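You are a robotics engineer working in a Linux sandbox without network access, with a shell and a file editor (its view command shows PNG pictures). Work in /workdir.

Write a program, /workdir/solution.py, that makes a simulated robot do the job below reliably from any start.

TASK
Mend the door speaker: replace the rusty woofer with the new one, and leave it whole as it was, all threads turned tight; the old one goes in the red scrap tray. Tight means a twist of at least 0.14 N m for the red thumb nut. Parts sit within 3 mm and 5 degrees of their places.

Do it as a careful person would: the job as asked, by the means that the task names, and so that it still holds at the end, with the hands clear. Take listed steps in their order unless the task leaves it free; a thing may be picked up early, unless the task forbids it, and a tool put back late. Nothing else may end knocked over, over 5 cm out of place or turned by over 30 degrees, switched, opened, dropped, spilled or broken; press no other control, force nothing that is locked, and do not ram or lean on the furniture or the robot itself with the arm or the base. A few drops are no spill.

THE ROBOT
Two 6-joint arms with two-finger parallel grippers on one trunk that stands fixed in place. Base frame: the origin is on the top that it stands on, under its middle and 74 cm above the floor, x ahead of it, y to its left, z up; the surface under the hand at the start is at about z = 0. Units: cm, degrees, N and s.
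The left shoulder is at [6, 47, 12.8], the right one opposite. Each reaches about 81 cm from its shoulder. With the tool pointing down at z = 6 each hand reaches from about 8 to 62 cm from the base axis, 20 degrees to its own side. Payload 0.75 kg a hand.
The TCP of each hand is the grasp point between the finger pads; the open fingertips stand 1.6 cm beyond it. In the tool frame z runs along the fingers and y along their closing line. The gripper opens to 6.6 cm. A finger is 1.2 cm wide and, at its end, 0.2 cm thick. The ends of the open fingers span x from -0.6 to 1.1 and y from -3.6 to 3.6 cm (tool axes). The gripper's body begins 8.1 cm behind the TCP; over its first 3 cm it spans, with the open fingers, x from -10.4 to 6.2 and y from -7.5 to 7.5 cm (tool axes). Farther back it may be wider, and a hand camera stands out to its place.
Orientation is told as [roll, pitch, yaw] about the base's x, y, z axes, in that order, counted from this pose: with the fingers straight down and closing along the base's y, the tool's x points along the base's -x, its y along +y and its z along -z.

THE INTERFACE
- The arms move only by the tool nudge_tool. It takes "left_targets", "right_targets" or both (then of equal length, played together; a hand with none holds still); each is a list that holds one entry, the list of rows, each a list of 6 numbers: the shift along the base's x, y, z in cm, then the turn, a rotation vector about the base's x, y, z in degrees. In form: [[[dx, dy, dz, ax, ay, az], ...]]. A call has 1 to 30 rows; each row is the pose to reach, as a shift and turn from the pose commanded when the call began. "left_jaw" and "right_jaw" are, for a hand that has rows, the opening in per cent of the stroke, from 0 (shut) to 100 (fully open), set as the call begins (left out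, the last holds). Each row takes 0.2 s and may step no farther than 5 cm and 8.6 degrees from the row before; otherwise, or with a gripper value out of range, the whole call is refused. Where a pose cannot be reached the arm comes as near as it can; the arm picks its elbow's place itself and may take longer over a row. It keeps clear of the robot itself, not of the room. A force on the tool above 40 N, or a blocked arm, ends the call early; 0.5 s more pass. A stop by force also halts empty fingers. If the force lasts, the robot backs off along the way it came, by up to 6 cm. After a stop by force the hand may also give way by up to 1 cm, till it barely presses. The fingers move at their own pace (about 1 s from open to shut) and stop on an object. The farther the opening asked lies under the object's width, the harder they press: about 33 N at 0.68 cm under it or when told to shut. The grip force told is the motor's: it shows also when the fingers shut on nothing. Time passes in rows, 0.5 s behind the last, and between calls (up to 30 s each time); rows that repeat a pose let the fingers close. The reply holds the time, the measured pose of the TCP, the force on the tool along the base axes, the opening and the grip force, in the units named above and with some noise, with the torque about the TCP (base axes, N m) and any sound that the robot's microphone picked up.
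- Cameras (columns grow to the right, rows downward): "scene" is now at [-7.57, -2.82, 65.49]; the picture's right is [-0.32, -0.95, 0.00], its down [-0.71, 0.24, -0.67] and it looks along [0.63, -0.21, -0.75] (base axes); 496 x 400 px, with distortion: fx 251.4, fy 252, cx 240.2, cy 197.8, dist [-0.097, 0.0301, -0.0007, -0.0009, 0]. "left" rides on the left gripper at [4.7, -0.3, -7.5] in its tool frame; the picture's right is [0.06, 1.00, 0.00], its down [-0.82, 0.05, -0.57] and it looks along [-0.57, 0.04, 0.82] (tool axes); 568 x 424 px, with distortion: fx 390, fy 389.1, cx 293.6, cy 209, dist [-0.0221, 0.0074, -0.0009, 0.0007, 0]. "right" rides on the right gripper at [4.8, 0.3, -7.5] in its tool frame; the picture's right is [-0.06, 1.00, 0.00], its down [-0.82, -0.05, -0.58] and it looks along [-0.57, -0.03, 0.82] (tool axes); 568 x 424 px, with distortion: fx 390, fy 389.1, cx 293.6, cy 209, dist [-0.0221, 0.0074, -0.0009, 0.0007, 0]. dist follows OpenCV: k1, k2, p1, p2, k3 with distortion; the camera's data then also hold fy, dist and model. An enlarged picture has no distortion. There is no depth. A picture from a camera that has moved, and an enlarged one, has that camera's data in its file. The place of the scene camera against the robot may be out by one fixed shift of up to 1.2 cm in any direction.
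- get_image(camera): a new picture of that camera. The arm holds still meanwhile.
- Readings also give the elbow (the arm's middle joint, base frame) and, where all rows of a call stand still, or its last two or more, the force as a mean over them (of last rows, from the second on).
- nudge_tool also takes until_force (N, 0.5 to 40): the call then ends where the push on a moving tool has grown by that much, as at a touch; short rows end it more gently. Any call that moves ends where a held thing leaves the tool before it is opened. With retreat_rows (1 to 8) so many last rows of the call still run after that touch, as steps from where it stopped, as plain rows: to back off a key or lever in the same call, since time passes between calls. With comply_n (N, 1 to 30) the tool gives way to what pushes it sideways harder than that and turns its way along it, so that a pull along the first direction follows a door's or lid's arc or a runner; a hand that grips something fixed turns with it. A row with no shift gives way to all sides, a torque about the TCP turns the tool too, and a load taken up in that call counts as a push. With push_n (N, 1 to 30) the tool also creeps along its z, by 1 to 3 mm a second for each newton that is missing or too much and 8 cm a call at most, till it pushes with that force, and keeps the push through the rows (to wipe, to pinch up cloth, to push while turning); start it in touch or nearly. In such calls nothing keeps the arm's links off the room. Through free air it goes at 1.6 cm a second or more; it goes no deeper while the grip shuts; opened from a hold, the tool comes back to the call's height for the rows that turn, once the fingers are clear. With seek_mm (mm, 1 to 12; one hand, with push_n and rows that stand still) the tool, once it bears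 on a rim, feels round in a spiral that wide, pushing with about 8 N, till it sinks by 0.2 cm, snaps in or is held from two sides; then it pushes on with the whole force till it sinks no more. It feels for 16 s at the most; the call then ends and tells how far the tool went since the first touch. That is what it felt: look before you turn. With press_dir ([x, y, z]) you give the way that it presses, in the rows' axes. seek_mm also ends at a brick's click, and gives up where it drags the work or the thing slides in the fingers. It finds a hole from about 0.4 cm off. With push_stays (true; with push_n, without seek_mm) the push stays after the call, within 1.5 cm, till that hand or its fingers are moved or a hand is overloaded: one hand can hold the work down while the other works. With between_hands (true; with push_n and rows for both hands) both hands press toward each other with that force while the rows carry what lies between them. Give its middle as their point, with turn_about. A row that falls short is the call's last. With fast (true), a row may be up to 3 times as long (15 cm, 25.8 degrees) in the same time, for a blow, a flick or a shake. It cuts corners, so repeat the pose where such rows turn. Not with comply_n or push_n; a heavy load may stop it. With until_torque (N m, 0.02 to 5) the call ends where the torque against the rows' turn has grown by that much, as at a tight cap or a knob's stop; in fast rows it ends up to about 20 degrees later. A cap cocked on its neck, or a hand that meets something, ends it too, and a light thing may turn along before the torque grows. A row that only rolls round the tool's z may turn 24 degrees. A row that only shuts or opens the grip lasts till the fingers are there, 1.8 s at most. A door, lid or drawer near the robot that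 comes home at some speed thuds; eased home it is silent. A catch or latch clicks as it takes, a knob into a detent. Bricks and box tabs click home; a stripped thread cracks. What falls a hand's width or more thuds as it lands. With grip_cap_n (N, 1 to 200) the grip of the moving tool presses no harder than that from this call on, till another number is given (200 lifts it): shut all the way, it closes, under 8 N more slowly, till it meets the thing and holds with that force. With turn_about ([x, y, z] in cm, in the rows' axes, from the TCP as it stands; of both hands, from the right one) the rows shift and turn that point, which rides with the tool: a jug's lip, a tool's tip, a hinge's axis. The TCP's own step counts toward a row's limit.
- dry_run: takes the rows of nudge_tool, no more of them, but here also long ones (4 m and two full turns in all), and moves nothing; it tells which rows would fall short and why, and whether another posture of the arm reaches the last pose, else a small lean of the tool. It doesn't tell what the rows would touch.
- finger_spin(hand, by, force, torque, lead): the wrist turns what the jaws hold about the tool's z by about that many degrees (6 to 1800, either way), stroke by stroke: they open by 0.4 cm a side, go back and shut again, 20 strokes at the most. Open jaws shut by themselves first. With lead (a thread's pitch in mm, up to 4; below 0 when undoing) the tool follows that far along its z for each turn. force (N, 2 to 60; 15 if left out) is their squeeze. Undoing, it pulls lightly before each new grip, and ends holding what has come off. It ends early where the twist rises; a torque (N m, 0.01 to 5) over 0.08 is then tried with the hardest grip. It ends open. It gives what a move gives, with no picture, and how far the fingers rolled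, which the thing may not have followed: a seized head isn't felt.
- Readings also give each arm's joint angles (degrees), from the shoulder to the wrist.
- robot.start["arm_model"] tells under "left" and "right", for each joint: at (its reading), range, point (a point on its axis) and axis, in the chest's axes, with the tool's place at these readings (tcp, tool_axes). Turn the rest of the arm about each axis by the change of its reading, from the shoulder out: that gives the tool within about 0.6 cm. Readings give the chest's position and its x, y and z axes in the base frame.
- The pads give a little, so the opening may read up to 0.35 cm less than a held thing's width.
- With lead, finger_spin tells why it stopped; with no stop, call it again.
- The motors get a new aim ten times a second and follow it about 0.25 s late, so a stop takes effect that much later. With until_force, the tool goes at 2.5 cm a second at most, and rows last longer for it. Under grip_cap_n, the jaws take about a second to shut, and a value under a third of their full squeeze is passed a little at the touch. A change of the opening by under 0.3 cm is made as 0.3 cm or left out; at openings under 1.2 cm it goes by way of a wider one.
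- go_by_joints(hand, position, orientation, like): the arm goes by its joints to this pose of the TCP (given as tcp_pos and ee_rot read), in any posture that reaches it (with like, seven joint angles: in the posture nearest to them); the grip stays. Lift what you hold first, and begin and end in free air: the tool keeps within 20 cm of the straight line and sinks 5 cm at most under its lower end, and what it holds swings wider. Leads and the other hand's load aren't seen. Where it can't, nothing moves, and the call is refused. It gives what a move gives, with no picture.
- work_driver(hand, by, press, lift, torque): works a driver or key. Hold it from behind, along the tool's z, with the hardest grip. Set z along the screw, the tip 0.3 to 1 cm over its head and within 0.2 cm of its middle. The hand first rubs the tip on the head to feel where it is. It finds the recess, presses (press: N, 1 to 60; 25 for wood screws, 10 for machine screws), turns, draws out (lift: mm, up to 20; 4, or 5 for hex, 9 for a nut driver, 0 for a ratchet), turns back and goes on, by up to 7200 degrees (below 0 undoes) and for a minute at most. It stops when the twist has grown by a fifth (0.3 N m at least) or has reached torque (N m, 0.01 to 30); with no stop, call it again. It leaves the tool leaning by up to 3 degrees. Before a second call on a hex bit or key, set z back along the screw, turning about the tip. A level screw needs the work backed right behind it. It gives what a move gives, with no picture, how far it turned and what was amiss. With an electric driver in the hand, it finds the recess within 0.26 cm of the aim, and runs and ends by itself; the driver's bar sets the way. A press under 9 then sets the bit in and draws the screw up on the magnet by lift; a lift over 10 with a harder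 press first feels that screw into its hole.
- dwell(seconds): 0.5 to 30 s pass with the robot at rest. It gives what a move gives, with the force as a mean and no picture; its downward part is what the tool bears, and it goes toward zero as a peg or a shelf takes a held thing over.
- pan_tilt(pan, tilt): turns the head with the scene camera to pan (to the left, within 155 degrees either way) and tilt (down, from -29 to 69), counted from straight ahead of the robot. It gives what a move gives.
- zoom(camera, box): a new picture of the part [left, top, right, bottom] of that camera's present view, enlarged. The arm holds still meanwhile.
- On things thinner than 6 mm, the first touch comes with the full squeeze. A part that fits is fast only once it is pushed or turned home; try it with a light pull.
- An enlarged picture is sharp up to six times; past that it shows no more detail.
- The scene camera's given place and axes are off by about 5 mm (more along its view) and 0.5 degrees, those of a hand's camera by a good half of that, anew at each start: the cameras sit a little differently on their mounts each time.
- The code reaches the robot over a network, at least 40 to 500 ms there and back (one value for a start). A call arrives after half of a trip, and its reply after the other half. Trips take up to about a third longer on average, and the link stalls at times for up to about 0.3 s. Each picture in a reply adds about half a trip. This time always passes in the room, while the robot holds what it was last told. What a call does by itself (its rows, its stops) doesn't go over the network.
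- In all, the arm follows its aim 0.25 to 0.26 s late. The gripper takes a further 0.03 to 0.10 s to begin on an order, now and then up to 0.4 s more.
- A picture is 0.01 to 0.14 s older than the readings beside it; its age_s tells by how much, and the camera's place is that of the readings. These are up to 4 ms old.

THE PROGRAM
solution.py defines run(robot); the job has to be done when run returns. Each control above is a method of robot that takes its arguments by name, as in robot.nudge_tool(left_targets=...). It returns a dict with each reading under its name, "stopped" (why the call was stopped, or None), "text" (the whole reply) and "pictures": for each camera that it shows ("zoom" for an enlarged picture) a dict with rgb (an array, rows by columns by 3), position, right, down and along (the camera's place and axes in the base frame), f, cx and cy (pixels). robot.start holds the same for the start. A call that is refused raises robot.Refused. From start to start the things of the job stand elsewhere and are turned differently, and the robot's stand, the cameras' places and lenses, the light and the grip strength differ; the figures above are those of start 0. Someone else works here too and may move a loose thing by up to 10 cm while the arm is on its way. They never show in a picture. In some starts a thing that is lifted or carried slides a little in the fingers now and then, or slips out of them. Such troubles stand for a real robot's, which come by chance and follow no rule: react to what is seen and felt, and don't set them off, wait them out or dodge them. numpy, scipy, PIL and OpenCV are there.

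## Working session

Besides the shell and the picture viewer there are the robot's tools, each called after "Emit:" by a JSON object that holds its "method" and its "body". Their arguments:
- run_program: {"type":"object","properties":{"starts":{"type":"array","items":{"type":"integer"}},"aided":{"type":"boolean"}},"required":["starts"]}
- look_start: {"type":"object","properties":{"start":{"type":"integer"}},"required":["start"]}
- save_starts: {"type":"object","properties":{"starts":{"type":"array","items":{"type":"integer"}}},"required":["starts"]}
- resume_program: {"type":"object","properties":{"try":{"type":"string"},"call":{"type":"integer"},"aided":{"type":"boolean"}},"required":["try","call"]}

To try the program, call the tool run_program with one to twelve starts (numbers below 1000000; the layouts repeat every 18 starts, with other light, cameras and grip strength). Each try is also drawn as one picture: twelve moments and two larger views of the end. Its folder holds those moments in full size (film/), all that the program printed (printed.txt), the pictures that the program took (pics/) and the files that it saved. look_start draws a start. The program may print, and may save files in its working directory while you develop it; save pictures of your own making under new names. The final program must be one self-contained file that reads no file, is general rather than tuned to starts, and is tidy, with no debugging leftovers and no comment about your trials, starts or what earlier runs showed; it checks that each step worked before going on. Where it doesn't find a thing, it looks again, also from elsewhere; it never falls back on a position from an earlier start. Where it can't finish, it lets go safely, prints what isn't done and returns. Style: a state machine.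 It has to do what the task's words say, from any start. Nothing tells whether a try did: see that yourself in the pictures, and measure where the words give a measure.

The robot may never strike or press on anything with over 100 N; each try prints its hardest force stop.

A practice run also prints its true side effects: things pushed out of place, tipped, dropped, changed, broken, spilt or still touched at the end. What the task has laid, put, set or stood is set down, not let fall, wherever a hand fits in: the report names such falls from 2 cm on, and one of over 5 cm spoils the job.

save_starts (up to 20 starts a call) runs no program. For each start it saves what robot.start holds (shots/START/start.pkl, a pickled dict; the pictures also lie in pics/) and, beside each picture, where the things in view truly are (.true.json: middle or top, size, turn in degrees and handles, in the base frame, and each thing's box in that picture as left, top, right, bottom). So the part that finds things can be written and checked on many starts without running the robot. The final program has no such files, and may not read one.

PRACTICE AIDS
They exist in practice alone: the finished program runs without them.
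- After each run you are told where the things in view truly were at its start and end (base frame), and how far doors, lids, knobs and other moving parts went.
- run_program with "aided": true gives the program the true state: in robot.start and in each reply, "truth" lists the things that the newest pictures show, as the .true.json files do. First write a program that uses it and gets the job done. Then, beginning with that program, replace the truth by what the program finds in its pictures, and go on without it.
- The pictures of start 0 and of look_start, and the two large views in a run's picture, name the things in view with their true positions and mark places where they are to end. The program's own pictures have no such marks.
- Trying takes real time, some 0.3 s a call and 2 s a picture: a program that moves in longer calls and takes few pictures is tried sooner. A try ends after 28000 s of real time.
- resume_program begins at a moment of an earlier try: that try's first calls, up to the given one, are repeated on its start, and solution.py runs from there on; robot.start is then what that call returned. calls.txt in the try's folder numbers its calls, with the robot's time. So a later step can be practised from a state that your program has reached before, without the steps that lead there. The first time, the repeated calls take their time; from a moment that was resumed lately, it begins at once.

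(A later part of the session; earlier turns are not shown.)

```bash
cd /workdir && cat src/e_belief.py
```

```text
# ---------------------------------------------------------------- where things are

FIRM = np.zeros(6)


def lying(shift, spin):
    """Doubt about a thing that stands on something level."""
    return np.array([shift, shift, 0.02, 0.05, 0.05, spin])


class Belief:
    """Cameras, hands and things as a tree of frames, with the joint covariance of their errors."""
    PLAY = np.array([0.06, 0.06, 0.06, 0.15, 0.15, 0.15])
    ENOUGH = 0.55            # share of a thing's edge points that must lie on edges

    def __init__(self, robot, arms):
        self.robot, self.arms = robot, arms
        self.joints = {side + ' joints': arm for side, arm in arms.items()}
        names = ['scene', *arms, *self.joints, *(arm.hand for arm in arms.values()), *SHAPES]
        self.slot = {name: slice(6 * i, 6 * i + 6) for i, name in enumerate(names)}
        self.cov = np.zeros((6 * len(names),) * 2)
        self.parent, self.rest = {}, {}
        told = {name: View(name, picture).told for name, picture in robot.start['pictures'].items()}
        self.place('scene', None, told['scene'], (0.7, 0.7, 0.9, 0.5, 0.5, 0.5))
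        for side, arm in arms.items():
            self.place(side + ' joints', None, np.eye(4), (1.2, 1.2, 1.2, 3.5, 3.5, 4.5))
            self.place(arm.hand, side + ' joints', np.eye(4), self.PLAY)
            self.place(side, arm.hand, inv(arm.read) @ told[side], (0.2, 0.2, 0.45, 0.3, 0.3, 0.3))

    # The filter

    def place(self, name, parent, pose, doubt):
        """Starts a frame afresh at a pose in its parent."""
        self.parent[name], self.rest[name] = parent, pose
        self.cov[self.slot[name]] = self.cov[:, self.slot[name]] = 0
        self.loosen(name, doubt)

    def hand_over(self, name, parent, doubt):
        """Lets a thing ride on another frame from now on."""
        self.place(name, parent, inv(self.pose(parent)) @ self.pose(name), doubt)

    def loosen(self, name, doubt):
        self.cov[self.slot[name], self.slot[name]] += np.diag(np.square(doubt))

    def pose(self, name):
        if name is None:
            return np.eye(4)
        if name in self.joints:
            return self.joints[name].chain(self.joints[name].q + self.joints[name].offsets)[0]
        return self.pose(self.parent[name]) @ self.rest[name]

    def sway(self, name):
        """How each error in the filter moves a frame, as a twist about the base."""
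        H = np.zeros((6, len(self.cov)))
        while name is not None:
            T = self.pose(name)
            if name in self.joints:
                arm = self.joints[name]
                H[:, self.slot[name]] = adjoint(frame(T[:3, 3])) @ arm.chain(arm.q + arm.offsets)[1]
            else:
                H[:, self.slot[name]] = adjoint(T)
            name = self.parent[name]
        return H

    def relative(self, name, other):
        return adjoint(inv(self.pose(name))) @ (self.sway(name) - self.sway(other))

    def absorb(self, H, fit, distance, rough=1):
        """Kalman update with a fit, whose weight is capped by what the shapes are true to."""
        floor = np.diag(np.r_[[0.015 + 0.0012 * distance] * 3, [0.12] * 3] ** 2) * rough ** 2
        gain = self.cov @ H.T @ inv(np.eye(6) + fit.weight @ (H @ self.cov @ H.T + floor))
        change = gain @ fit.pull
        self.cov -= gain @ fit.weight @ H @ self.cov
        self.cov = (self.cov + self.cov.T) / 2
        for name in self.rest:
            if name in self.joints:
                self.joints[name].offsets += change[self.slot[name]]
            else:
                self.rest[name] = self.rest[name] @ twist(change[self.slot[name]])
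        for arm in self.arms.values():
            arm.play = self.rest[arm.hand]

    def age(self, arm):
        """What the joint model does not explain of a hand's pose changes as the arm moves."""
        kept, slot = np.exp(-0.03 - arm.travel / 15), self.slot[arm.hand]
        self.rest[arm.hand] = arm.play = twist(kept * gap(arm.play, np.eye(4)))
        self.cov[slot] *= kept
        self.cov[:, slot] *= kept
        self.loosen(arm.hand, self.PLAY * np.sqrt(1 - kept ** 2))
        arm.travel = 0.0

    # Looking

    def picture(self, camera, name=None, half=None):
        """A picture; with a name, one enlarged to half cm on either side of that thing."""
        view = View(camera, self.robot.get_image(camera=camera)['pictures'][camera])
        for arm in self.arms.values():
            self.age(arm)
        view.aim = np.eye(4)
        if name is None:
            return view
        spot = put(inv(self.pose(camera)), self.pose(name)[:3, 3])
        extent = view.size / 2 * np.clip(2 * half * view.focal[0] / spot[2] / view.size[0], 1 / 6, 1)
        middle = view.pixel(spot).clip(extent, view.size - extent)
        corners = [int(v) for v in np.r_[middle - extent, middle + extent]]
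        near = View(camera, self.robot.zoom(camera=camera, box=corners)['pictures']['zoom'])
        near.aim = inv(view.told) @ near.told
        return near

    def known(self):
        return [name for name in SHAPES if name in self.rest]

    def family(self, name):
        """A thing and those that sit fast on it."""
        return [name] + [n for n in self.known() if self.parent[n] == name]

    def parts(self, view, name, also=()):
        """What is fitted for a thing or a hand, and what may hide it, in the camera."""
        back, mine, others = inv(self.pose(view.camera) @ view.aim), [], []
        for arm in self.arms.values():
            T = back @ arm.tool()
            shapes, into = (FINGERS, mine) if name == arm.hand else (FINGER_HULLS, others)
            into += [(WRIST_HULL, T)] + [(shapes[k], T @ flat(0, k * arm.width / 2, 0)) for k in BOTH]
        family = list(dict.fromkeys([*self.family(name), *also])) if name in SHAPES else []
        mine += [(SHAPES[n], back @ self.pose(n)) for n in family]
        return mine, others + [(SHAPES[n], back @ self.pose(n)) for n in self.known() if n not in family]

    def see(self, view, name, slack=None):
        """Fits a thing where it is believed to be and, with slack, also near there. True if it shows."""
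        mine, others = self.parts(view, name)
        H = self.relative(name, view.camera)
        cov = H @ self.cov @ H.T
        fit = view.fit(mine, others, cov)
        if slack is not None and fit.share < 0.9:
            wide = view.fit(mine, others, cov + np.diag(np.square(slack)))
            if wide.share >= self.ENOUGH and wide.hits > 1.08 * fit.hits + 3:
                self.loosen(name, slack)
                fit = wide
        if fit.share >= self.ENOUGH:
            self.absorb(H, fit, norm(mine[0][1][:3, 3]))
        return fit.share >= self.ENOUGH

    def glimpse(self, view, name, slack):
        """A thing's pose in this picture if it may have moved by slack, or None; the belief stays."""
        H = self.relative(name, view.camera)
        fit = view.fit(*self.parts(view, name), H @ self.cov @ H.T + np.diag(np.square(slack)))
        return self.pose(name) @ twist(fit.change) if fit.share >= self.ENOUGH else None

    def align(self, view):
        """Fits all things as one, for a camera whose place is still too vague to tell them apart."""
        mine, others = self.parts(view, 'baffle', self.known())
        H = self.relative('baffle', view.camera)
        fit = max((view.fit(mine, others, H @ self.cov @ H.T) for _ in range(3)), key=lambda fit: fit.hits)
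        if fit.share >= self.ENOUGH:
            self.absorb(H, fit, norm(mine[0][1][:3, 3]), rough=5)
        return fit.share >= self.ENOUGH

    def label_upright(self, view):
        """Whether the longer line of print on the new woofer's label is on the side of its +y."""
        x, y = np.meshgrid(np.linspace(-1.4, 1.4, 57), np.linspace(-0.8, 0.8, 33))
        T = inv(self.pose(view.camera) @ view.aim) @ self.pose('new woofer')
        ink = tone(view.sample(view.soft, view.pixel(put(T, np.stack([x, y, 0 * x + 4.85], -1)))))[..., 1]
        return (np.abs(np.gradient(ink, axis=1)) * (np.abs(x) > 1.0) * y).sum() > 0

    def corners(self, name):
        return put(self.pose(name), CORNERS[name])

    def distance(self, name, points, outline=np.zeros((1, 2))):
        """How far an outline about each of the points stays from a thing, seen from above."""
        return outside((rim(self.corners(name))[:, None] - outline).reshape(-1, 2), points)

    def floor(self, points, name):
        """The height of what a thing would stand on at these points."""
        height = np.zeros(len(points))
        for below, top in (('board', BOARD_TOP), ('tray', 0.4), ('baffle', BAFFLE_TOP)):
            if below == name:
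                break
            if below in self.rest:
                height[self.distance(below, points) < 0] = self.pose(below)[2, 3] + top
        return height

    def likely(self, view, name, centre, radius, spacing, yaws, stance, count):
        """The likeliest places of a thing on a grid about centre, as (score, spot, yaw)."""
        line = np.arange(-radius, radius + 0.01, spacing)
        spots = np.array([(x, y, 0) for x in line for y in line if np.hypot(x, y) <= radius]) + (*centre[:2], 0)
        spots[:, 2] = self.floor(spots, name)
        shifts = (spots - (*centre[:2], BOARD_TOP)) @ (self.pose(view.camera) @ view.aim)[:3, :3]
        scores, best = np.zeros((len(yaws), len(spots))), []
        for i, yaw in enumerate(yaws):
            self.place(name, None, flat(*centre[:2], BOARD_TOP, yaw) @ stance, FIRM)
            scores[i] = view.sweep(self.parts(view, name)[0], shifts, spacing) * np.where(spots[:, 2] > 0.5, 1, 0.8)
        for _ in range(count):
            i, j = np.unravel_index(scores.argmax(), scores.shape)
            best.append((scores[i, j], spots[j], yaws[i]))
            scores[:, norm(spots - spots[j], axis=1) < 3 * spacing] = 0
        return best

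    def search(self, view, name, centre, radius, stance=np.eye(4)):
        """Looks for a thing on any level surface within radius of centre. True if it is found."""
        before = self.parent.get(name), self.rest.get(name), self.cov.copy()
        size = np.abs(CORNERS[name][:, :2]).max()
        spacing = np.clip(min(size / 7, radius / 8), 0.4, 2.5)
        yaws = np.linspace(-90, 90, int(np.pi * size / spacing), endpoint=False) if size > 2 else np.zeros(1)
        yaws += yaw_of(self.pose(name)) if name in self.rest else -90
        places = [self.likely(view, name, spot, 1.25 * spacing, spacing / 2.5, yaws, stance, 1)[0]
                  for _, spot, _ in self.likely(view, name, centre, radius, spacing, yaws, stance, 12)]
        doubt, found = lying(spacing, 90 / len(yaws) if size > 2 else 0), []
        for _, spot, yaw in sorted(places, key=lambda place: -place[0])[:3]:
            self.place(name, None, flat(*spot, yaw) @ stance, doubt)
            H = self.relative(name, view.camera)
            fit = view.fit(*self.parts(view, name), H @ self.cov @ H.T)
            found.append((fit.hits * fit.share * (fit.share >= self.ENOUGH), self.rest[name]))
        score, pose = max(found, key=lambda pair: pair[0])
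        self.place(name, None, pose, doubt)
        if score and self.see(view, name):
            return True
        self.parent[name], self.rest[name], self.cov = before
        if self.rest[name] is None:
            del self.rest[name]
        return False
```

```bash
cd /workdir && cat src/f_job.py
```

```text
# ---------------------------------------------------------------- handling

NUTS = ('right nut', 'left nut')
SEATS = {'cover': flat(0, 0, BAFFLE_TOP),
         'rusty woofer': flat(0, 0, BAFFLE_TOP),
         'new woofer': flat(0, 0, BAFFLE_TOP),
         'right nut': flat(STUD, 0, BAFFLE_TOP + FLANGE),
         'left nut': flat(-STUD, 0, BAFFLE_TOP + FLANGE)}
NUDGED = lying(0.6, 4)
TAKEN = np.array([0.15, 0.15, 0.12, 1.5, 1.5, 1.5])
SLIPPED = np.array([0.4, 0.4, 0.4, 6, 6, 4])
LIFTED = np.array([0.15, 0.15, 0.3, 1, 2, 1])
TIGHT = 0.24              # N m, well over the 0.14 asked for, as the reading is rough
WRIST = 165               # the last joint's swing to either side

Grip = namedtuple('Grip', 'height yaw opening width')


def grip_for(name):
    """The TCP's height and turn on a thing, the opening to come with, and the width then held."""
    if name == 'cover':
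        return Grip(7.9, 0, 4.0, 1.35)
    return Grip(2.5, 0, 3.2, 2.05) if name in NUTS else Grip(4.4, 90, 6.6, 5.4)


class Lost(Trouble):
    """A thing is not where it was believed to be."""

    def __init__(self, name):
        super().__init__(f'the {name} is not where it was')
        self.name = name


class Handling:
    """Looking at, taking, carrying and setting down the things of the job."""

    def __init__(self, robot):
        self.robot = robot
        self.left, self.right = Arm(robot, 'left'), Arm(robot, 'right')
        self.world = Belief(robot, {'left': self.left, 'right': self.right})
        self.pose = self.world.pose
        self.tight = set()

    def held(self, arm):
        return next((name for name in self.world.known() if self.world.parent[name] == arm.hand), None)

    def check_hold(self, arm):
        name = self.held(arm)
        if name and arm.width < grip_for(name).width - 0.9:
            self.world.hand_over(name, None, SLIPPED)
            raise Lost(name)

    def go(self, arm, goal, **options):
        arm.move(goal, **options)
        self.check_hold(arm)

    def hop(self, arm, goal, **options):
        """Goes over what lies on the way, no higher than needed."""
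        world, here, load = self.world, arm.tool(), self.held(arm)
        way, q, change = goal[:3, 3] - here[:3, 3], arm.q + arm.offsets, arm.change_for(goal)
        if norm(way[:2]) > 1.5 or np.abs(change[3:]).max() > 25:
            steps = np.linspace(0, 1, 31)
            poses = [frame(here[:3, 3] + t * way, arm.chain(q + t * change)[0][:3, :3]) for t in steps]
            body = put(inv(here), world.corners(load)) if load else np.c_[disc(4.5, n=12), np.full(12, FINGERTIP)]
            swept = np.vstack([body @ T[:3, :3].T for T in poses[::5]])
            spots, tops = np.array([T[:3, 3] for T in poses]), np.zeros(len(steps))
            for name in set(world.known()) - {load}:
                near = world.distance(name, spots, rim(swept)) < 1.5
                tops[near] = np.maximum(tops[near], world.corners(name)[:, 2].max())
            needed = np.maximum(tops - swept[:, 2].min() + (1.3 if load else 2.0), spots[:, 2])
            for i in crest(needed):
                if needed[i] > spots[i, 2] + 0.3:
                    self.go(arm, raised(poses[i], needed[i] - spots[i, 2]), **options)
        self.go(arm, goal, **options)

    def retire(self, arm):
        """Takes an arm aside, where it hides nothing and is out of the other's way."""
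        x, y, z = arm.shoulder
        aside = flat(x + 21, y - 5 * np.sign(y), z + 16) @ DOWN
        if norm(gap(aside, arm.tool())[:3]) > 4:
            self.hop(arm, aside)

    def vantage(self, arm, point, yaw, height):
        """An upright tool pose, within reach, from which the hand's camera looks at the point."""
        goal = flat(*point, yaw) @ flat(4.75 - 0.6 * (height + 7.5), 0, height) @ DOWN
        while norm(goal[:2, 3] - arm.shoulder[:2]) > 30 and arm.joints_for(goal, 12) is None:
            goal[:2, 3] += unit(arm.shoulder[:2] - goal[:2, 3])
        return goal

    def look(self, arm, *names):
        """Takes a picture with the hand's camera; True if the first of the things shows."""
        view = self.world.picture(arm.side)
        return [self.world.see(view, name, SLIPPED if name == self.held(arm) else NUDGED) for name in names][0]

    def free_spot(self, name, yaw, near, arms):
        """The pose nearest to a point where a thing stands level and clear of all else, within the arms' reach."""
        world, board = self.world, self.pose('board')
        outline = rim(put(flat(0, 0, 0, yaw), CORNERS[name]))
        spots = np.array([(x, y, 0.0) for x in np.arange(6, board[0, 3] + 6, 0.5) for y in np.arange(-45, 30, 0.5)])
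        on_board = world.distance('board', (spots[:, None, :2] + outline).reshape(-1, 2)).reshape(len(spots), -1)
        on_board = on_board.max(1) < -0.4
        free = on_board | (world.distance('board', spots, outline) > 1.0)
        for other in set(world.known()) - {name, 'board'}:
            free &= world.distance(other, spots, outline) > 1.8
        for foot, radius in ((np.zeros(3), 7), (self.left.shoulder, 12), (self.right.shoulder, 12)):
            free &= outside((disc(radius, *foot[:2])[:, None] - outline).reshape(-1, 2), spots) > 0
        cost = 0.3 * norm(spots[:, :2] - near[:2], axis=1)
        for arm in arms:
            reach = norm(spots[:, :2] - arm.shoulder[:2], axis=1)
            free &= (reach > 24) & (reach < 57)
            cost += (reach - 50).clip(0) ** 2 / 4
        if not free.any():
            raise Trouble(f'there is no room for the {name}')
        best = np.where(free, cost, np.inf).argmin()
        return flat(*spots[best, :2], board[2, 3] + BOARD_TOP * on_board[best], yaw)

    def grip_on(self, arm, name, yaw):
        """The tool's pose in a thing's frame: of the turns that suit the thing, the one nearest to yaw."""
        grip = grip_for(name)
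        off = yaw - yaw_of(self.pose(name)) - grip.yaw
        return flat(0, 0, grip.height, grip.yaw + (off if name in NUTS else 180 * round(off / 180))) @ DOWN

    def reach_for(self, arm, name, grip, *also):
        """Brings the open fingers round a thing, looking at it on the way down."""
        lead = self.world.parent[name] or name
        self.hop(arm, raised(self.pose(name) @ grip, 5), jaw=grip_for(name).opening)
        for height in (2.4, 0):
            if not self.look(arm, lead, *also):
                raise Lost(lead)
            goal = raised(self.pose(name) @ grip, height)
            if norm(gap(goal, arm.tool())[:2]) > 0.35:
                arm.settle(raised(goal, arm.tool()[2, 3] - goal[2, 3]), 0.2, 3)
            arm.move(raised(goal, 0.25), speed=5)
        arm.settle(goal, 0.08)

    def pinch(self, arm, name):
        grip = grip_for(name)
        if abs(arm.jaws(0) - grip.width) > 0.4:
            arm.jaws(grip.opening)
            self.go(arm, raised(arm.tool(), 5))
            raise Lost(name)

    def grasp(self, arm, name):
        """Shuts the fingers; the thing rides with the hand from then on."""
        self.pinch(arm, name)
        self.world.hand_over(name, arm.hand, TAKEN)

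    def bring(self, arm, pose):
        """The tool's pose that puts what it holds at this pose."""
        return pose @ inv(self.world.rest[self.held(arm)])

    def release(self, arm, pose, parent=None):
        """Opens the fingers on a thing that stands level near this pose, and draws the hand up."""
        name = self.held(arm)
        here = self.pose(name)
        self.world.place(name, None, flat(*here[:2, 3], pose[2, 3], yaw_of(here)), lying(0.3, 2))
        if parent:
            self.world.hand_over(name, parent, lying(0.2, 1.5))
        arm.relax()
        arm.jaws(min(arm.width + 0.5, 6.6))
        arm.jaws(grip_for(name).opening)
        self.go(arm, raised(arm.tool(), 4.5), speed=6)

    def carry(self, arm, pose):
        """Takes what the hand holds to this pose; a nut that stays on the baffle goes straight, to stay low."""
        goal = self.bring(arm, pose)
        near = self.held(arm) in NUTS and norm(gap(goal, arm.tool())[:2]) < 6
        (self.go if near else self.hop)(arm, goal, speed=8)

    def set_down(self, arm, pose, ground='board', parent=None):
        """Carries what the hand holds to a free spot and stands it there."""
        name = self.held(arm)
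        self.carry(arm, raised(pose, 1.8 if name in NUTS else 1.3))
        self.look(arm, name, ground)
        self.go(arm, self.bring(arm, raised(pose, 0.3)), speed=3)
        self.go(arm, self.bring(arm, raised(pose, -0.2)), speed=2)
        self.release(arm, pose, parent)
        if not self.look(arm, name):
            raise Lost(name)

    def gained(self, name, view):
        """How far a held thing shows above its seat, even if the baffle has come along with it."""
        self.world.see(view, name, SLIPPED)
        baffle = self.world.glimpse(view, 'baffle', LIFTED)
        return 0 if baffle is None else (inv(baffle @ SEATS[name]) @ self.pose(name))[2, 3]

    def seat_of(self, name):
        """Where a thing belongs on the baffle; a nut keeps its turn."""
        seat = self.pose('baffle') @ SEATS[name]
        return seat @ flat(0, 0, 0, yaw_of(inv(seat) @ self.pose(name))) if name in NUTS else seat

    def height(self, name):
        return (inv(self.seat_of(name)) @ self.pose(name))[2, 3]

    def over(self, name, height):
        """The right hand's pose that holds a thing so high over its seat."""
        return self.bring(self.right, raised(self.seat_of(name), height))

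    def onto_stud(self, name, tip):
        """Lines a held thing up with the studs, whose tips are so high over its seat, and lowers it past them."""
        right = self.right
        self.carry(right, raised(self.seat_of(name), tip + 0.8))
        for _ in range(4):
            for height in (tip + 0.5, tip + 0.25, tip + 0.25):
                if not self.look(right, name, 'baffle'):
                    raise Lost(name)
                right.settle(self.over(name, height), 0.05)
            self.go(right, self.over(name, tip - 0.8), speed=1.5)
            self.look(right, name, 'baffle')
            if self.height(name) < tip - 0.35:
                return
            self.go(right, self.over(name, tip + 0.6), speed=2)
        raise Trouble(f'the {name} does not go over the stud')

    def wound(self, nut, wrist):
        """The right hand's grip on a nut, with the last joint at about this angle."""
        x, y = self.pose(nut)[:2, 3] - self.right.shoulder[:2]
        return self.grip_on(self.right, nut, np.degrees(np.arctan2(y, x)) - wrist)

    def centre(self, nut, within):
        grip = self.grip_on(self.right, nut, yaw_of(self.right.tool() @ DOWN))
        self.right.settle(self.pose(nut) @ grip, within, 4)

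    def wind_back(self, nut, wrist):
        """Turns the open fingers round a nut on its stud, and centres them on it."""
        self.right.jaws(grip_for(nut).opening)
        self.centre(nut, 0.2)
        self.right.roll(wrist - self.right.q[5])
        self.world.loosen('baffle', lying(0.05, 0.3))
        if not self.look(self.right, 'baffle'):
            raise Lost('baffle')
        self.centre(nut, 0.1)

    def screw(self, nut, wrist, **options):
        """Turns the gripped nut until the last joint is at this angle; True if the twist stops it sooner."""
        world, right, before = self.world, self.right, self.right.q[5]
        through = right.roll(wrist - before, rise=(before - wrist) / 360 * PITCH, **options)
        height = world.rest[nut][2, 3] - SEATS[nut][2, 3] + (before - right.q[5]) / 360 * PITCH
        world.place(nut, 'baffle', raised(SEATS[nut], np.clip(height, 0, THREAD)), (0.02, 0.02, 0.1, 0, 0, 0))
        return not through

    def draw_tight(self, nut, friction):
        """Turns a nut on by small steps; True once the twist, less the wrist's friction, is high enough."""
        self.wind_back(nut, 0)
        self.pinch(self.right, nut)
        twists = []
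        for _ in range(20):
            self.right.follow([self.right.command @ flat(0, 0, 0, 3)] * 2)
            twists.append(self.right.torque - friction)
            if len(twists) >= 3 and np.mean(twists[-3:]) > TIGHT:
                return True
        return False


def crest(heights):
    """The indices at which a string, drawn taut over the heights, bends; with both ends."""
    bends = [0]
    while bends[-1] < len(heights) - 1:
        i = bends[-1]
        slopes = (heights[i + 1:] - heights[i]) / np.arange(1, len(heights) - i)
        bends.append(i + 1 + np.flatnonzero(slopes > slopes.max() - 1e-3)[-1])
    return bends
```

```bash
cd /workdir && cat src/g_job.py; cat dev/build.py; cat dev/xc.py; cat dev/x8.py; cat dev/lg.sh; cat dev/ed.py
```

```text
# ---------------------------------------------------------------- the job

class Job(Handling):
    """The states. Each does one step, checks it and names the next."""

    def survey(self):
        world = self.world
        self.retire(self.left)
        self.retire(self.right)
        if not world.search(world.picture('scene'), 'board', (33, -10), 22):
            raise Trouble('the work board is not to be seen')
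        view, middle = world.picture('scene', 'board', 44), self.pose('board')[:3, 3]
        world.see(view, 'board')
        world.place('baffle', None, self.pose('board'), FIRM)
        world.place('cover', 'baffle', SEATS['cover'], FIRM)
        for name in ('baffle', 'tray', 'new woofer'):
            if not world.search(view, name, middle, 40):
                raise Trouble(f'the {name} is not to be seen')
        world.see(world.picture('scene', 'baffle', 17), 'baffle', NUDGED)
        world.search(world.picture('scene', 'new woofer', 12), 'new woofer', self.pose('new woofer')[:3, 3], 1.3)
        for name in ('rusty woofer', *NUTS):
            world.place(name, 'baffle', SEATS[name], FIRM)
        return 'calibrate'

    def calibrate(self):
        """Learns from the fingers where each hand's camera sits, and from the speaker how each arm is off."""
        world = self.world
        for arm, shift, stops in ((self.right, 0, ((0, 24), (60, 20), (-60, 18))),
                                  (self.left, -8, ((-75, 24), (-30, 18)))):
            for opening in (3.6, 6.6):
                arm.jaws(opening)
                world.see(world.picture(arm.side), arm.hand)
            aligned = False
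            for yaw, height in stops:
                self.hop(arm, self.vantage(arm, put(self.pose('baffle'), (shift, 0, 4)), yaw, height))
                view = world.picture(arm.side)
                aligned = aligned or world.align(view)
                for name in ('baffle', 'board', 'new woofer') if aligned else ():
                    world.see(view, name)
            if not aligned:
                raise Trouble(f'the {arm.side} hand does not see the speaker')
            if arm is self.right:
                self.retire(arm)
        return 'decide'

    def decide(self):
        """Names the next step from what sits where."""
        parent = self.world.parent
        on = {name for name in SEATS if parent[name] == 'baffle'}
        if 'new woofer' not in on:
            if norm(self.pose('new woofer')[:2, 3] - self.right.shoulder[:2]) > 58:
                return 'fetch'
            if 'cover' in on:
                return 'uncover'
            if on & set(NUTS):
                return 'undo'
            return 'seat' if parent['rusty woofer'] == 'tray' else 'scrap'
        for nut in NUTS:
            if nut not in self.tight:
                return 'tighten' if nut in on else 'start nut'
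        return 'inspect' if 'cover' in on else 'close'

    def fetch(self):
        """The left hand stands the new woofer where the right one reaches it."""
        left, name = self.left, 'new woofer'
        self.reach_for(left, name, self.grip_on(left, name, -30), 'board')
        self.grasp(left, name)
        self.go(left, raised(left.tool(), 1.5), speed=5)
        self.look(left, name)
        yaw = yaw_of(self.pose(name)) - yaw_of(left.tool() @ DOWN)
        self.set_down(left, self.free_spot(name, yaw, put(self.pose('baffle'), (-15, 0, 0)), (left, self.right)))
        return 'decide'

    def ledge(self):
        """The left hand's pose with its shut fingertips on the baffle's left ledge, leaning outwards."""
        return self.pose('baffle') @ frame((-9.9, 0, BAFFLE_TOP + 0.2), turn((0, -30, 0)) @ turn((0, 0, 180))) \
            @ DOWN @ flat(-0.38, 0, -FINGERTIP)

    def uncover(self):
        """The left hand holds the baffle down while the right one pulls the cover off."""
        world, left, right = self.world, self.left, self.right
        self.hop(left, self.ledge() @ flat(0, 0, -14), jaw=6.6)
        left.move(self.ledge() @ flat(0, 0, -4))
        if not self.look(left, 'baffle'):
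            raise Lost('baffle')
        left.move(self.ledge() @ flat(0, 0, -1.5), jaw=0, speed=5, rest=4)
        left.settle(self.ledge() @ flat(0, 0, -1.2), 0.1)
        self.reach_for(right, 'cover', flat(-1.0, 0, grip_for('cover').height) @ DOWN)
        left.move(raised(self.ledge(), 0.3), speed=3)
        left.press(20, 13, push_stays=True)
        self.grasp(right, 'cover')
        low = right.tool()[2, 3]
        for _ in range(6):
            right.follow([raised(right.command, z) for z in (0.4, 0.8, 1.2, 1.2)])
            self.check_hold(right)
            if right.tool()[2, 3] > low + 1.2:
                break
        left.move(self.ledge() @ flat(0, 0, -10), speed=8)
        self.look(right, 'cover')
        world.see(world.picture('scene', 'baffle', 17), 'baffle', NUDGED)
        self.retire(left)
        return 'park cover'

    def park_cover(self):
        baffle = self.pose('baffle')
        self.set_down(self.right, self.free_spot('cover', yaw_of(baffle), put(baffle, (8, 0, 0)), (self.right,)))
        return 'decide'

    def undo(self):
        """Unscrews a nut stroke by stroke, until it can be lifted off its stud, and stands it beside the woofer."""
        world, right = self.world, self.right
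        nut = next(nut for nut in NUTS if world.parent[nut] == 'baffle')
        self.reach_for(right, nut, self.wound(nut, 150))
        for stroke in range(14):
            self.wind_back(nut, WRIST)
            self.pinch(right, nut)
            self.screw(nut, -WRIST)
            if stroke < 7 or stroke % 2 == 0:
                continue
            low, rest = right.tool(), world.rest[nut]
            world.hand_over(nut, right.hand, TAKEN)
            self.go(right, raised(low, 0.6), speed=2)
            if self.gained(nut, world.picture('right')) > THREAD + 0.25:
                break
            right.move(low, speed=2)
            world.place(nut, 'baffle', rest, FIRM)
        else:
            raise Trouble(f'the {nut} does not come off')
        self.go(right, raised(right.tool(), 0.8), speed=2)
        spot = put(self.pose('baffle'), (SEATS[nut][0, 3], 4.7, BAFFLE_TOP))
        self.set_down(right, flat(*spot, yaw_of(self.pose(nut)) - 15), 'baffle')
        return 'decide'

    def scrap(self):
        world, right, name = self.world, self.right, 'rusty woofer'
        self.reach_for(right, name, self.grip_on(right, name, 0))
        self.grasp(right, name)
        self.go(right, raised(right.tool(), 2.2), speed=2)
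        if self.gained(name, world.picture('right')) < 1.2:
            raise Trouble('the rusty woofer does not come off its studs')
        tray = self.pose('tray')
        self.set_down(right, tray @ flat(0, 0, 0.4, yaw_of(inv(tray) @ self.pose(name))), 'tray', 'tray')
        return 'decide'

    def seat(self):
        """Puts the new woofer over the studs, with its label the way up that the leaflet shows."""
        world, right, name = self.world, self.right, 'new woofer'
        self.retire(self.left)
        self.reach_for(right, name, self.grip_on(right, name, 0), 'board')
        self.grasp(right, name)
        view = world.picture('right')
        world.see(view, name)
        if not world.label_upright(view):
            world.place(name, right.hand, world.rest[name] @ flat(0, 0, 0, 180), TAKEN)
        self.go(right, raised(right.tool(), 1.2), speed=5)
        self.look(right, name)
        self.onto_stud(name, STUD_TOP - BAFFLE_TOP)
        self.go(right, self.over(name, -0.15), speed=1.5)
        self.look(right, name, 'baffle')
        if self.height(name) > 0.25:
            raise Trouble('the new woofer does not go down on the baffle')
        self.release(right, self.seat_of(name), 'baffle')
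        if not self.look(right, 'baffle'):
            raise Lost('baffle')
        return 'decide'

    def start_nut(self):
        """Sets a nut on its stud and gives it the first turn."""
        right, nut = self.right, next(nut for nut in NUTS if nut not in self.tight)
        self.reach_for(right, nut, self.wound(nut, -150), 'baffle')
        self.grasp(right, nut)
        self.go(right, raised(right.tool(), 2.0), speed=4)
        self.look(right, nut, 'baffle')
        self.onto_stud(nut, STUD_TOP - BAFFLE_TOP - FLANGE)
        self.world.place(nut, 'baffle', raised(SEATS[nut], THREAD), FIRM)
        self.screw(nut, WRIST, step=12, until_torque=0.1)
        return 'tighten'

    def tighten(self):
        """Runs a nut down stroke by stroke until it bears, and draws it tight."""
        right, nut = self.right, next(nut for nut in NUTS if nut not in self.tight)
        if norm(gap(self.pose(nut), right.tool())[:3]) > 3.5:
            self.reach_for(right, nut, self.wound(nut, -150))
        running = []
        for _ in range(12):
            self.wind_back(nut, -WRIST)
            self.pinch(right, nut)
            stopped = self.screw(nut, WRIST, step=12, until_torque=0.1)
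            friction = np.clip(np.median(running), 0.02, 0.12) if running else 0.07
            if not stopped and right.torque < friction + 0.1:
                running.append(right.torque)
            elif self.draw_tight(nut, friction):
                break
        else:
            raise Trouble(f'the {nut} does not get tight')
        right.relax()
        right.jaws(grip_for(nut).opening)
        self.go(right, raised(right.tool(), 3), speed=6)
        self.tight.add(nut)
        return 'decide'
#!/usr/bin/env python3
# build.py [experiment.py [snapshot glob]] -> solution.py
import sys,glob,base64,zlib
s=''.join(open(f).read() for f in sorted(glob.glob('/workdir/src/*.py')))
if len(sys.argv)>1:
    snap=''
    if len(sys.argv)>2:
        f=sorted(glob.glob('/workdir/runs/'+sys.argv[2]))[0]; print(f); snap=base64.b64encode(zlib.compress(open(f,'rb').read())).decode()
    s+=open('/workdir/dev/dbg.py').read()+open('/workdir/dev/wrap.py').read()+f'SNAP={snap!r}\n'+open(sys.argv[1]).read()
compile(s,'s','exec'); open('/workdir/solution.py','w').write(s)
_g=Handling.gained
def gained(s,*a):
    g=_g(s,*a); P('GAINED',round(g,2)); return g
Handling.gained=gained
def rel(job,name,tag=''):
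    p=job.pose(name)[:2,3]; tr=job.robot.truth or []
    t=sorted([a for a in tr if 'centre' in a and (a['name'].endswith(name) or 'nut' in name and 'nut' in a['name'])],key=lambda a:norm(a['centre'][:2]-p))[:1]+[a for a in tr if a['name']=='speaker baffle']
    P('REL',tag,name,gap(inv(job.seat_of(name))@job.pose(name),np.eye(4)),[(a['centre'],a['yaw'],a.get('tilt')) for a in t])
_o=Handling.onto_stud
def onto(s,name,tip):
    _o(s,name,tip); rel(s,name,'onto')
Handling.onto_stud=onto
_d=Handling.draw_tight
def dt(s,nut,f):
    rel(s,nut,f'bear {f:.2f}'); ok=_d(s,nut,f); rel(s,nut,f'tight {ok}'); return ok
Handling.draw_tight=dt
_l=Belief.label_upright
def lu(s,v):
    ok=_l(s,v); P('LABEL',ok); return ok
Belief.label_upright=lu
_g=Handling.gained
def gained(s,*a):
    g=_g(s,*a); P('GAINED',round(g,2)); return g
Handling.gained=gained
def rel(job,name,tag=''):
    p=job.pose(name)[:2,3]; tr=job.robot.truth or []
    t=sorted([a for a in tr if 'centre' in a and (a['name'].endswith(name) or 'nut' in name and 'nut' in a['name'])],key=lambda a:norm(a['centre'][:2]-p))[:1]+[a for a in tr if a['name']=='speaker baffle']
    P('REL',tag,name,gap(inv(job.seat_of(name))@job.pose(name),np.eye(4)),[(a['centre'],a['yaw'],a.get('tilt')) for a in t])
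_o=Handling.onto_stud
def onto(s,name,tip):
    _o(s,name,tip); rel(s,name,'onto')
Handling.onto_stud=onto
_d=Handling.draw_tight
def dt(s,nut,f):
    rel(s,nut,f'bear {f:.2f}'); ok=_d(s,nut,f); rel(s,nut,f'tight {ok}'); return ok
Handling.draw_tight=dt
_l=Belief.label_upright
def lu(s,v):
    ok=_l(s,v); P('LABEL',ok); return ok
Belief.label_upright=lu
def experiment(job,state):
    s=states(job,state,'close'); snap(job,s)
#!/bin/bash
# lg.sh RUNGLOB [extra regex]
for d in /workdir/runs/$1; do echo "## $(basename $d)"; grep -E "^(GAINED|REL|LABEL|===|Trace|[A-Za-z_.]*(Error|Lost|Trouble|Refused)|REFUSED|SETBACK|     >|real${2:+|$2})|: NO" $d/out.txt | sed 's/offsets.*//; s/ d\[[^]]*\]//g; s/  */ /g' | cut -c1-${W:-170}; done
def sub(p,*pairs):
    p='/workdir/src/'+[f for f in sorted(__import__('os').listdir('/workdir/src')) if f.startswith(p)][0]; s=open(p).read()
    for a,b in zip(pairs[::2],pairs[1::2]):
        if '…' in a:
            x,y=a.split('…'); i=s.index(x); j=s.index(y,i+len(x)); s=s[:i]+b+s[j:]
        else:
            assert s.count(a)==1,(p,a,s.count(a)); s=s.replace(a,b)
    open(p,'w').write(s)
```

```bash
cd /workdir && cat dev/wrap.py dev/dbg.py; cat dev/x9.py; cat dev/s3.py; cat dev/ov.py; cat dev/h1.py
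```

```text
# ================= development wrapper =================
import pickle, base64, zlib, time, traceback, os
def P(*a): print(*a,file=open('out.txt','a'))
class Tap:
    def __init__(s,robot,n=0): s.r=robot; s.start=robot.start; s.Refused=robot.Refused; s.n=n; s.log=[]; s.truth=None; s.t=robot.start.get('time_s')
    def __getattr__(s,name):
        def f(**k):
            try: r=getattr(s.r,name)(**k)
            except Exception as e: P('REFUSED',name,e); raise
            s.n+=1; s.t=r.get('time_s',s.t); s.log.append((s.n,name,k,{a:b for a,b in r.items() if a!='pictures'}))
            if r.get('truth'): s.truth=r['truth']
            if name not in('get_image','zoom'):
                h=k.get('hand') or ('left' if 'left_targets' in k else 'right'); rows=k.get(h+'_targets')
                o={a:b for a,b in k.items() if 'targets' not in a}
                if rows: o={'rows':len(rows[0]),'to':np.round(rows[0][-1],2).tolist(),**o}
                P(f' {s.n} t{s.t} {name[:6]} {h[0]}',o,'p',r[h+'_tcp_pos'],r[h+'_ee_rot'],'F',r[h+'_wrist_force'],'Tz',r[h+'_wrist_torque'][2],'w',r[h+'_grip_width'],r[h+'_finger_force'],r['stopped'] or '')
                extra=[l for l in r['text'].split('\n') if l and not l.startswith(('left_','right_','time_s','chest','head pan'))]
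                extra=[l for l in extra if 'joints allow' not in l and not l.startswith('truth')]
                if extra: P('     >',' | '.join(extra)[:700])
            return r
        return f
VIEWS=[]; TAP=[None]
_see=Belief.see; _fit=View.fit; _pic=Belief.picture; FITS=[]
def fit_(s,*a): f=_fit(s,*a); FITS.append(f); return f
def flush(b):
    if VIEWS and VIEWS[-1]['im'] is not None:
        v=VIEWS[-1]; os.makedirs('ov',exist_ok=True); cv2.imwrite(f"ov/{v['n']:03d}_{v['cam']}.jpg",v['im'][...,::-1],[1,88]); v['im']=None
def pic_(s,camera,*a,**k):
    flush(s); v=_pic(s,camera,*a,**k)
    VIEWS.append(dict(n=TAP[0].n,cam=camera,png=cv2.imencode('.png',v.rgb.astype(np.uint8))[1],told=v.told,aim=v.aim,focal=v.focal,centre=v.centre,dist=v.distortion,seen=[],
        arms={h:(a.q.copy(),a.read.copy(),a.width) for h,a in s.arms.items()},truth=TAP[0].truth,
        im=cv2.resize(v.rgb.astype(np.uint8),None,fx=1.5,fy=1.5,interpolation=cv2.INTER_CUBIC)))
    return v
def see_(s,view,name,*a,**k):
    del FITS[:]; ok=_see(s,view,name,*a,**k); T=s.pose(name); v=VIEWS[-1]
    mine,others=s.parts(view,name)
    if v['im'] is not None: mark(v['im'],view,*view.edges(mine,others),1.5)
    v['seen'].append((name,ok,{n:inv(s.pose(view.camera)@view.aim)@s.pose(n) for n in s.known()+[a.hand for a in s.arms.values()]},s.family(name) if name in SHAPES else []))
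    rel=s.rest[name]; rel=gap(rel,DOWN) if s.parent[name] and 'hand' in s.parent[name] else gap(rel,np.eye(4))
    P(f'   see {TAP[0].n} {view.camera} {name}: {"ok" if ok else "NO"}',' '.join(f'{f.hits}/{f.seen} d{f.change}' for f in FITS),'->',s.parent[name] or '',rel)
    return ok
DRIVES=[]; _drive=Arm.drive
def drive_(s,change,*a,**k):
    q,lead=s.q.copy(),0; goal=s.chain(q+change)[0]; ok=_drive(s,change,*a,**k)
    DRIVES.append((TAP[0].n,s.side,q,change,lead,s.q.copy(),0,k)); P('       miss',gap(s.chain(s.q)[0],goal),'dq',change,'e',s.q-q-change); return ok
Arm.drive=drive_
View.fit=fit_; Belief.see=see_; Belief.picture=pic_
def snap(job,tag):
    t=job.robot; objs=[job,job.left,job.right,job.world]; p=job.__dict__.pop('pose')
    for o in objs: o.robot=None
    d=[{k:v for k,v in o.__dict__.items() if k not in('left','right','world','arms','joints','reply')} for o in objs]
    os.makedirs('snap',exist_ok=True); pickle.dump((t.n,tag,d),open(f'snap/{t.n:03d}_{tag}.pkl','wb'))
    for o in objs: o.robot=t
    job.pose=p; P(f'=== {tag} call {t.n} t {t.t} offsets',job.right.offsets,job.left.offsets)
def restore(tap):
    n,tag,d=pickle.loads(zlib.decompress(base64.b64decode(SNAP))); tap.n=n
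    objs=[object.__new__(c) for c in (Job,Arm,Arm,Belief)]
    for o,e in zip(objs,d): o.__dict__.update(e); o.robot=tap
    job,job.left,job.right,job.world=objs; w=job.world
    w.arms={'left':job.left,'right':job.right}; w.joints={h+' joints':a for h,a in w.arms.items()}; job.pose=w.pose
    for a in w.arms.values():
        if not hasattr(a,'command'): a.rebase(); a.command=a.chain(a.q+a.lead)[0]
    return job,tag
def run(robot):
    tap=TAP[0]=Tap(robot); t0=time.time(); job=None
    try:
        job,state=restore(tap) if SNAP else (Job(tap),'survey')
        experiment(job,state)
    except Exception: P(traceback.format_exc()); print(traceback.format_exc()[-600:])
    finally:
        if job: flush(job.world); snap(job,'end')
        pickle.dump(tap.log,open('log.pkl','wb')); pickle.dump(DRIVES,open('drives.pkl','wb')); pickle.dump(VIEWS,open('views.pkl','wb')); P('real',time.time()-t0,'cpu',time.process_time())
def states(job,state,until=None):
    while state and state!=until:
        snap(job,state); state=getattr(job,state.replace(' ','_'))()
    return state
def tell(job,tag):
    t={a['name']:a for a in job.robot.truth or []}
    P('TRUTH',tag,[(n[-12:],a['centre'],a['yaw'],a.get('tilt')) for n,a in t.items() if 'centre' in a and 'yaw' in a and 'board' not in n and 'leaf' not in n and 'shorts' not in n])
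# appended to the core in development: drawing
def overlay(view,mine,others,scale=1.5):
    pts,n,st=view.edges(mine,others)
    im=cv2.resize(view.rgb.astype(np.uint8),None,fx=scale,fy=scale,interpolation=cv2.INTER_CUBIC)
    return mark(im,view,pts,n,st,scale)
def mark(im,view,pts,n,st,scale):
    if len(pts):
        off,good=view.seek(pts,n,st,3); ok=((good>0)&(abs(off)<1.2)).any(1)
        for p,o in zip(view.pixel(pts),ok): cv2.circle(im,tuple(np.round(((p+0.5)*scale-0.5)*16).astype(int)),12,(0,255,0) if o else (0,200,255),-1,cv2.LINE_AA,4)
    return im
def overlay_all(b,view,names,scale=1.5):
    im=cv2.resize(view.rgb.astype(np.uint8),None,fx=scale,fy=scale,interpolation=cv2.INTER_CUBIC)
    for n in names: mark(im,view,*view.edges(*b.parts(view,n)),scale)
    return im
def sheet(ims,cols,w=760,path='/tmp/m.png'):
    from PIL import Image
    h=int(w*424/568); ims=[cv2.resize(i,(w,h),interpolation=cv2.INTER_AREA) for i in ims]
    ims+=[ims[0]*0]*(-len(ims)%cols)
    Image.fromarray(np.vstack([np.hstack(ims[i:i+cols]) for i in range(0,len(ims),cols)])).save(path)
np.set_printoptions(precision=2,suppress=True,linewidth=200)
_g=Handling.gained
def gained(s,*a):
    g=_g(s,*a); P('GAINED',round(g,2)); return g
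Handling.gained=gained
def rel(job,name,tag=''):
    p=job.pose(name)[:2,3]; tr=job.robot.truth or []
    t=sorted([a for a in tr if 'centre' in a and (a['name'].endswith(name) or 'nut' in name and 'nut' in a['name'])],key=lambda a:norm(a['centre'][:2]-p))[:1]+[a for a in tr if a['name']=='speaker baffle']
    P('REL',tag,name,gap(inv(job.seat_of(name))@job.pose(name),np.eye(4)),[(a['centre'],a['yaw'],a.get('tilt')) for a in t])
_o=Handling.onto_stud
def onto(s,name,tip):
    _o(s,name,tip); rel(s,name,'onto')
Handling.onto_stud=onto
_d=Handling.draw_tight
def dt(s,nut,f):
    rel(s,nut,f'bear {f:.2f}'); ok=_d(s,nut,f); rel(s,nut,f'tight {ok}'); return ok
Handling.draw_tight=dt
_l=Belief.label_upright
def lu(s,v):
    ok=_l(s,v); P('LABEL',ok); return ok
Belief.label_upright=lu
def sink(arm,depth):
    change=np.zeros(6); change[1]=-depth/arm.chain(arm.q)[1][2,1]; return arm.drive(change,speed=1.5)
def err(job,nut): return gap(inv(job.pose('baffle')@SEATS[nut])@job.pose(nut),np.eye(4))[:3]
def experiment(job,state):
    r=job.right; w=job.world; nut='right nut'; job.tight=set()
    job.reach_for(r,nut,job.wound(nut,-150),'baffle'); job.grasp(r,nut)
    job.go(r,raised(r.tool(),2.0),speed=4); job.look(r,nut,'baffle')
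    job.go(r,job.over(nut,1.9),speed=5); snap(job,'over')
    for mode,off in [('s',(0,0))]*4+[('s',o) for o in ((0.12,0),(-0.12,0),(0,0.12),(0,-0.12),(0.18,0),(-0.18,0),(0,0.18),(0,-0.18))]+[('s',(0,0))]*3:
        o=flat(*(job.pose('baffle')[:2,:2]@off),0)
        r.move(o@job.over(nut,1.5),speed=3); job.look(r,nut,'baffle'); r.settle(o@job.over(nut,1.4),0.05,4); e=err(job,nut)
        sink(r,e[2]-0.75); e2=err(job,nut); P('REL',mode,off,e,'->',e2,r.force)
        if e2[2]>0.95 and mode=='k':
            r.press(6,5,seek_mm=4); P('REL  seek',err(job,nut),r.force)
        if e2[2]>0.95 and mode=='w':
            base=r.command
            for rad in (0.25,0.4):
                t=np.linspace(0,4*np.pi,24); r.follow([flat(rad*np.cos(a),rad*np.sin(a),0)@base for a in t]+[base]*2); P('REL  wiggle',rad,err(job,nut),r.force)
                if err(job,nut)[2]<0.9: break
        rel(job,nut)
        r.move(job.over(nut,2.2),speed=3)
import sys; sys.path.insert(0,'/workdir/dev')
from h1 import *
class Fake:
    def __init__(s,n): s.start=pickle.load(open(f'/workdir/shots/{n}/start.pkl','rb'))
def job_from(path,n=0):
    _,tag,d=pickle.load(open(path,'rb')); objs=[object.__new__(c) for c in (Job,Arm,Arm,Belief)]
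    for o,e in zip(objs,d): o.__dict__.update(e); o.robot=None
    job,job.left,job.right,job.world=objs; w=job.world
    w.arms={'left':job.left,'right':job.right}; w.joints={h+' joints':a for h,a in w.arms.items()}; job.pose=w.pose
    return job
def vw(v):
    view=mk(v); view.aim=v['aim']; return view
if __name__=='__main__':
    job=job_from(glob.glob('/workdir/runs/023_start0/snap/*end*')[0]); w=job.world; view=vw(views('023_start0')[5])
    _f=View.fit
    def f(s,*a):
        r=_f(s,*a); print(gap(w.pose('new woofer'),np.eye(4)),r.change,r.hits,r.seen); return r
    View.fit=f
    _s=View.sweep; S=[]
    def sw(s,*a): r=_s(s,*a); S.append(r); return r
    View.sweep=sw
    print(w.search(view,'new woofer',w.pose('board')[:3,3],40)); print(np.max(S,1))
#!/usr/bin/env python3
# ov.py RUNGLOB cols width ids... -> /tmp/m.png   (ids: n, a-b)
import sys,glob,numpy as np,cv2
cols,w=int(sys.argv[2]),int(sys.argv[3]); ims=[]
for run in sorted(glob.glob('/workdir/runs/'+sys.argv[1])):
    for f in sorted(glob.glob(run+'/ov/*.jpg'),key=lambda f:int(f.split('/')[-1].split('_')[0])):
        n=int(f.split('/')[-1].split('_')[0])
        if any(int(a.split('-')[0])<=n<=int(a.split('-')[-1]) for a in sys.argv[4:]):
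            im=cv2.resize(cv2.imread(f),(w,w*424//568),interpolation=cv2.INTER_AREA); cv2.putText(im,run.split('/')[-1][4:]+' '+f.split('/')[-1][:-4],(3,14),0,0.5,(0,255,255)); ims.append(im)
print(len(ims)); ims+=[ims[0]*0]*(-len(ims)%cols)
cv2.imwrite('/tmp/m.png',np.vstack([np.hstack(ims[i:i+cols]) for i in range(0,len(ims),cols)]))
import sys,pickle; sys.path.insert(0,'/workdir/dev')
from core import *
def mk(v):
    p=dict(rgb=cv2.imdecode(v['png'],1),right=v['told'][:3,0],down=v['told'][:3,1],along=v['told'][:3,2],position=v['told'][:3,3],f=v['focal'][0],fy=v['focal'][1],cx=v['centre'][0],cy=v['centre'][1],dist=v['dist'])
    return View(v['cam'],p)
def views(run): return {v['n']:v for v in pickle.load(open(f'/workdir/runs/{run}/views.pkl','rb'))}
if __name__=='__main__':
  ims=[]
  for run,ns in (('020_start0',(271,278,291)),('021_start0',(308,364,374))):
    V=views(run)
    for n in ns:
        v=V[n]; view=mk(v); T=v['seen'][-1][2]['right hand']; w=v['arms']['right'][2]
        im=(255*(view.rgb/255)**0.6).astype(np.uint8).copy()
        for k in BOTH:
            for s,c in zip(FINGER_HULLS[k],((255,255,0),(0,255,255),(255,0,255),(0,255,0))):
                P=put(T@flat(0,k*w/2,0),s.corners); m=len(P)//2
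                pts=np.vstack([P[i]+np.linspace(0,1,200)[:,None]*(P[i+m]-P[i]) for i in range(m)]+[P[o+i]+np.linspace(0,1,200)[:,None]*(P[o+(i+1)%m]-P[o+i]) for i in range(m) for o in (0,m)]); pts=pts[pts[:,2]>0.5]
                u=view.pixel(pts).clip(-3000,3000).astype(np.int32); cv2.polylines(im,[cv2.convexHull(u)],True,c,1)
        ims.append(im)
  sheet(ims,3,600)
```

```bash
cd /workdir && W=200 dev/lg.sh '023_start7' | head -80; ls runs/023_start7 runs/023_start7/snap
```

```text
## 023_start7
=== survey call 0 t 0.0 
=== calibrate call 9 t 9.9 
 see 15 right new woofer: NO 0/0 -> [ 36.45 17.15 1.19 -0.01 0. -66.03]
 see 19 right new woofer: NO 0/0 -> [ 36.43 17.4 1.19 -0.01 -0. -66.47]
=== decide call 28 t 65.5 
=== fetch call 28 t 65.5 
 see 43 left board: NO 0/10 0/10 -> [ 35.79 -10.1 -0.01 0.01 0. -90.02]
=== decide call 50 t 100.8 
=== uncover call 50 t 100.8 
 > heard: pop
=== park cover call 74 t 150.3 
 see 79 right board: NO 0/0 0/0 -> [ 35.77 -10.1 -0.01 0.01 0. -90.07]
=== decide call 86 t 170.0 
=== undo call 86 t 170.0 
GAINED 1.18
=== decide call 153 t 295.2 
=== undo call 153 t 295.2 
GAINED 1.13
=== decide call 230 t 443.4 
=== scrap call 230 t 443.4 
GAINED 1.89
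=== decide call 255 t 489.1 
=== seat call 255 t 489.1 
LABEL False
REL onto new woofer [-0.09 -0.02 0.88 0.3 0.32 -0.03] [([33.5, -9.9, 7.5], -90.0, 1), ([33.5, -10.0, 3.5], -90.0, 0)]
=== decide call 297 t 552.7 
=== start nut call 297 t 552.7 
REL onto right nut [-0.03 0.08 0.54 0.07 0.45 -0. ] [([33.6, -16.8, 6.3], -1.0, 0), ([33.5, -10.0, 3.5], -90.0, 0)]
=== tighten call 363 t 636.4 
 > stopped in row 20 (right hand): the torque grew by the amount asked; the commanded pose is now the measured one
REL bear 0.08 right nut [ 0. -0. 0.2 0. 0. -0. ] [([33.3, -16.9, 6.1], -93.0, 0), ([33.4, -10.1, 3.5], -90.0, 0)]
REL tight False right nut [ 0. 0. 0.2 -0. -0. 0. ] [([33.3, -16.8, 6.1], -149.0, 0), ([33.4, -10.0, 3.5], -91.0, 0)]
REL bear 0.05 right nut [-0. 0. 0. -0. 0. 0.] [([33.2, -16.9, 5.8], -37.0, 0), ([33.3, -10.1, 3.5], -91.0, 0)]
REL tight True right nut [ 0. 0. 0. 0. -0. -0.] [([33.1, -17.0, 5.8], -39.0, 0), ([33.2, -10.2, 3.5], -91.0, 0)]
=== decide call 441 t 787.9 
=== start nut call 441 t 787.9 
REL onto left nut [ 0.01 0.04 0.42 0.22 -0.07 0. ] [([33.4, -3.3, 6.3], 9.0, 0), ([33.2, -10.1, 3.5], -91.0, 0)]
=== tighten call 468 t 836.8 
 > stopped in row 22 (right hand): the torque grew by the amount asked; the commanded pose is now the measured one
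REL bear 0.07 left nut [ 0. 0. 0.37 0. -0. 0. ] [([33.4, -3.3, 6.2], -169.0, 0), ([33.2, -10.1, 3.5], -91.0, 0)]
REL tight False left nut [-0. 0. 0.37 -0. 0. 0. ] [([33.4, -3.3, 6.2], 132.0, 0), ([33.2, -10.1, 3.5], -91.0, 0)]
 > stopped in row 5 (right hand): the torque grew by the amount asked; the commanded pose is now the measured one
REL bear 0.07 left nut [ 0. 0. 0. 0. -0. 0.] [([33.1, -3.6, 5.9], -4.0, 0), ([33.1, -10.4, 3.5], -91.0, 0)]
REL tight True left nut [ 0. -0. 0. -0. -0. -0.] [([33.1, -3.6, 5.9], -9.0, 0), ([33.1, -10.4, 3.5], -91.0, 0)]
=== decide call 558 t 1006.7 
=== close call 558 t 1006.7 
=== end call 558 t 1006.7 
real 1492.1602540016174 cpu 49.810860841
runs/023_start7:
calls.txt
drives.pkl
film
film.png
log.pkl
out.txt
ov
pics
printed.txt
snap
solution.py
views.pkl

runs/023_start7/snap:
000_survey.pkl
009_calibrate.pkl
028_decide.pkl
028_fetch.pkl
050_decide.pkl
050_uncover.pkl
074_park cover.pkl
086_decide.pkl
086_undo.pkl
153_decide.pkl
153_undo.pkl
230_decide.pkl
230_scrap.pkl
255_decide.pkl
255_seat.pkl
297_decide.pkl
297_start nut.pkl
363_tighten.pkl
441_decide.pkl
441_start nut.pkl
468_tighten.pkl
558_close.pkl
558_decide.pkl
558_end.pkl
```

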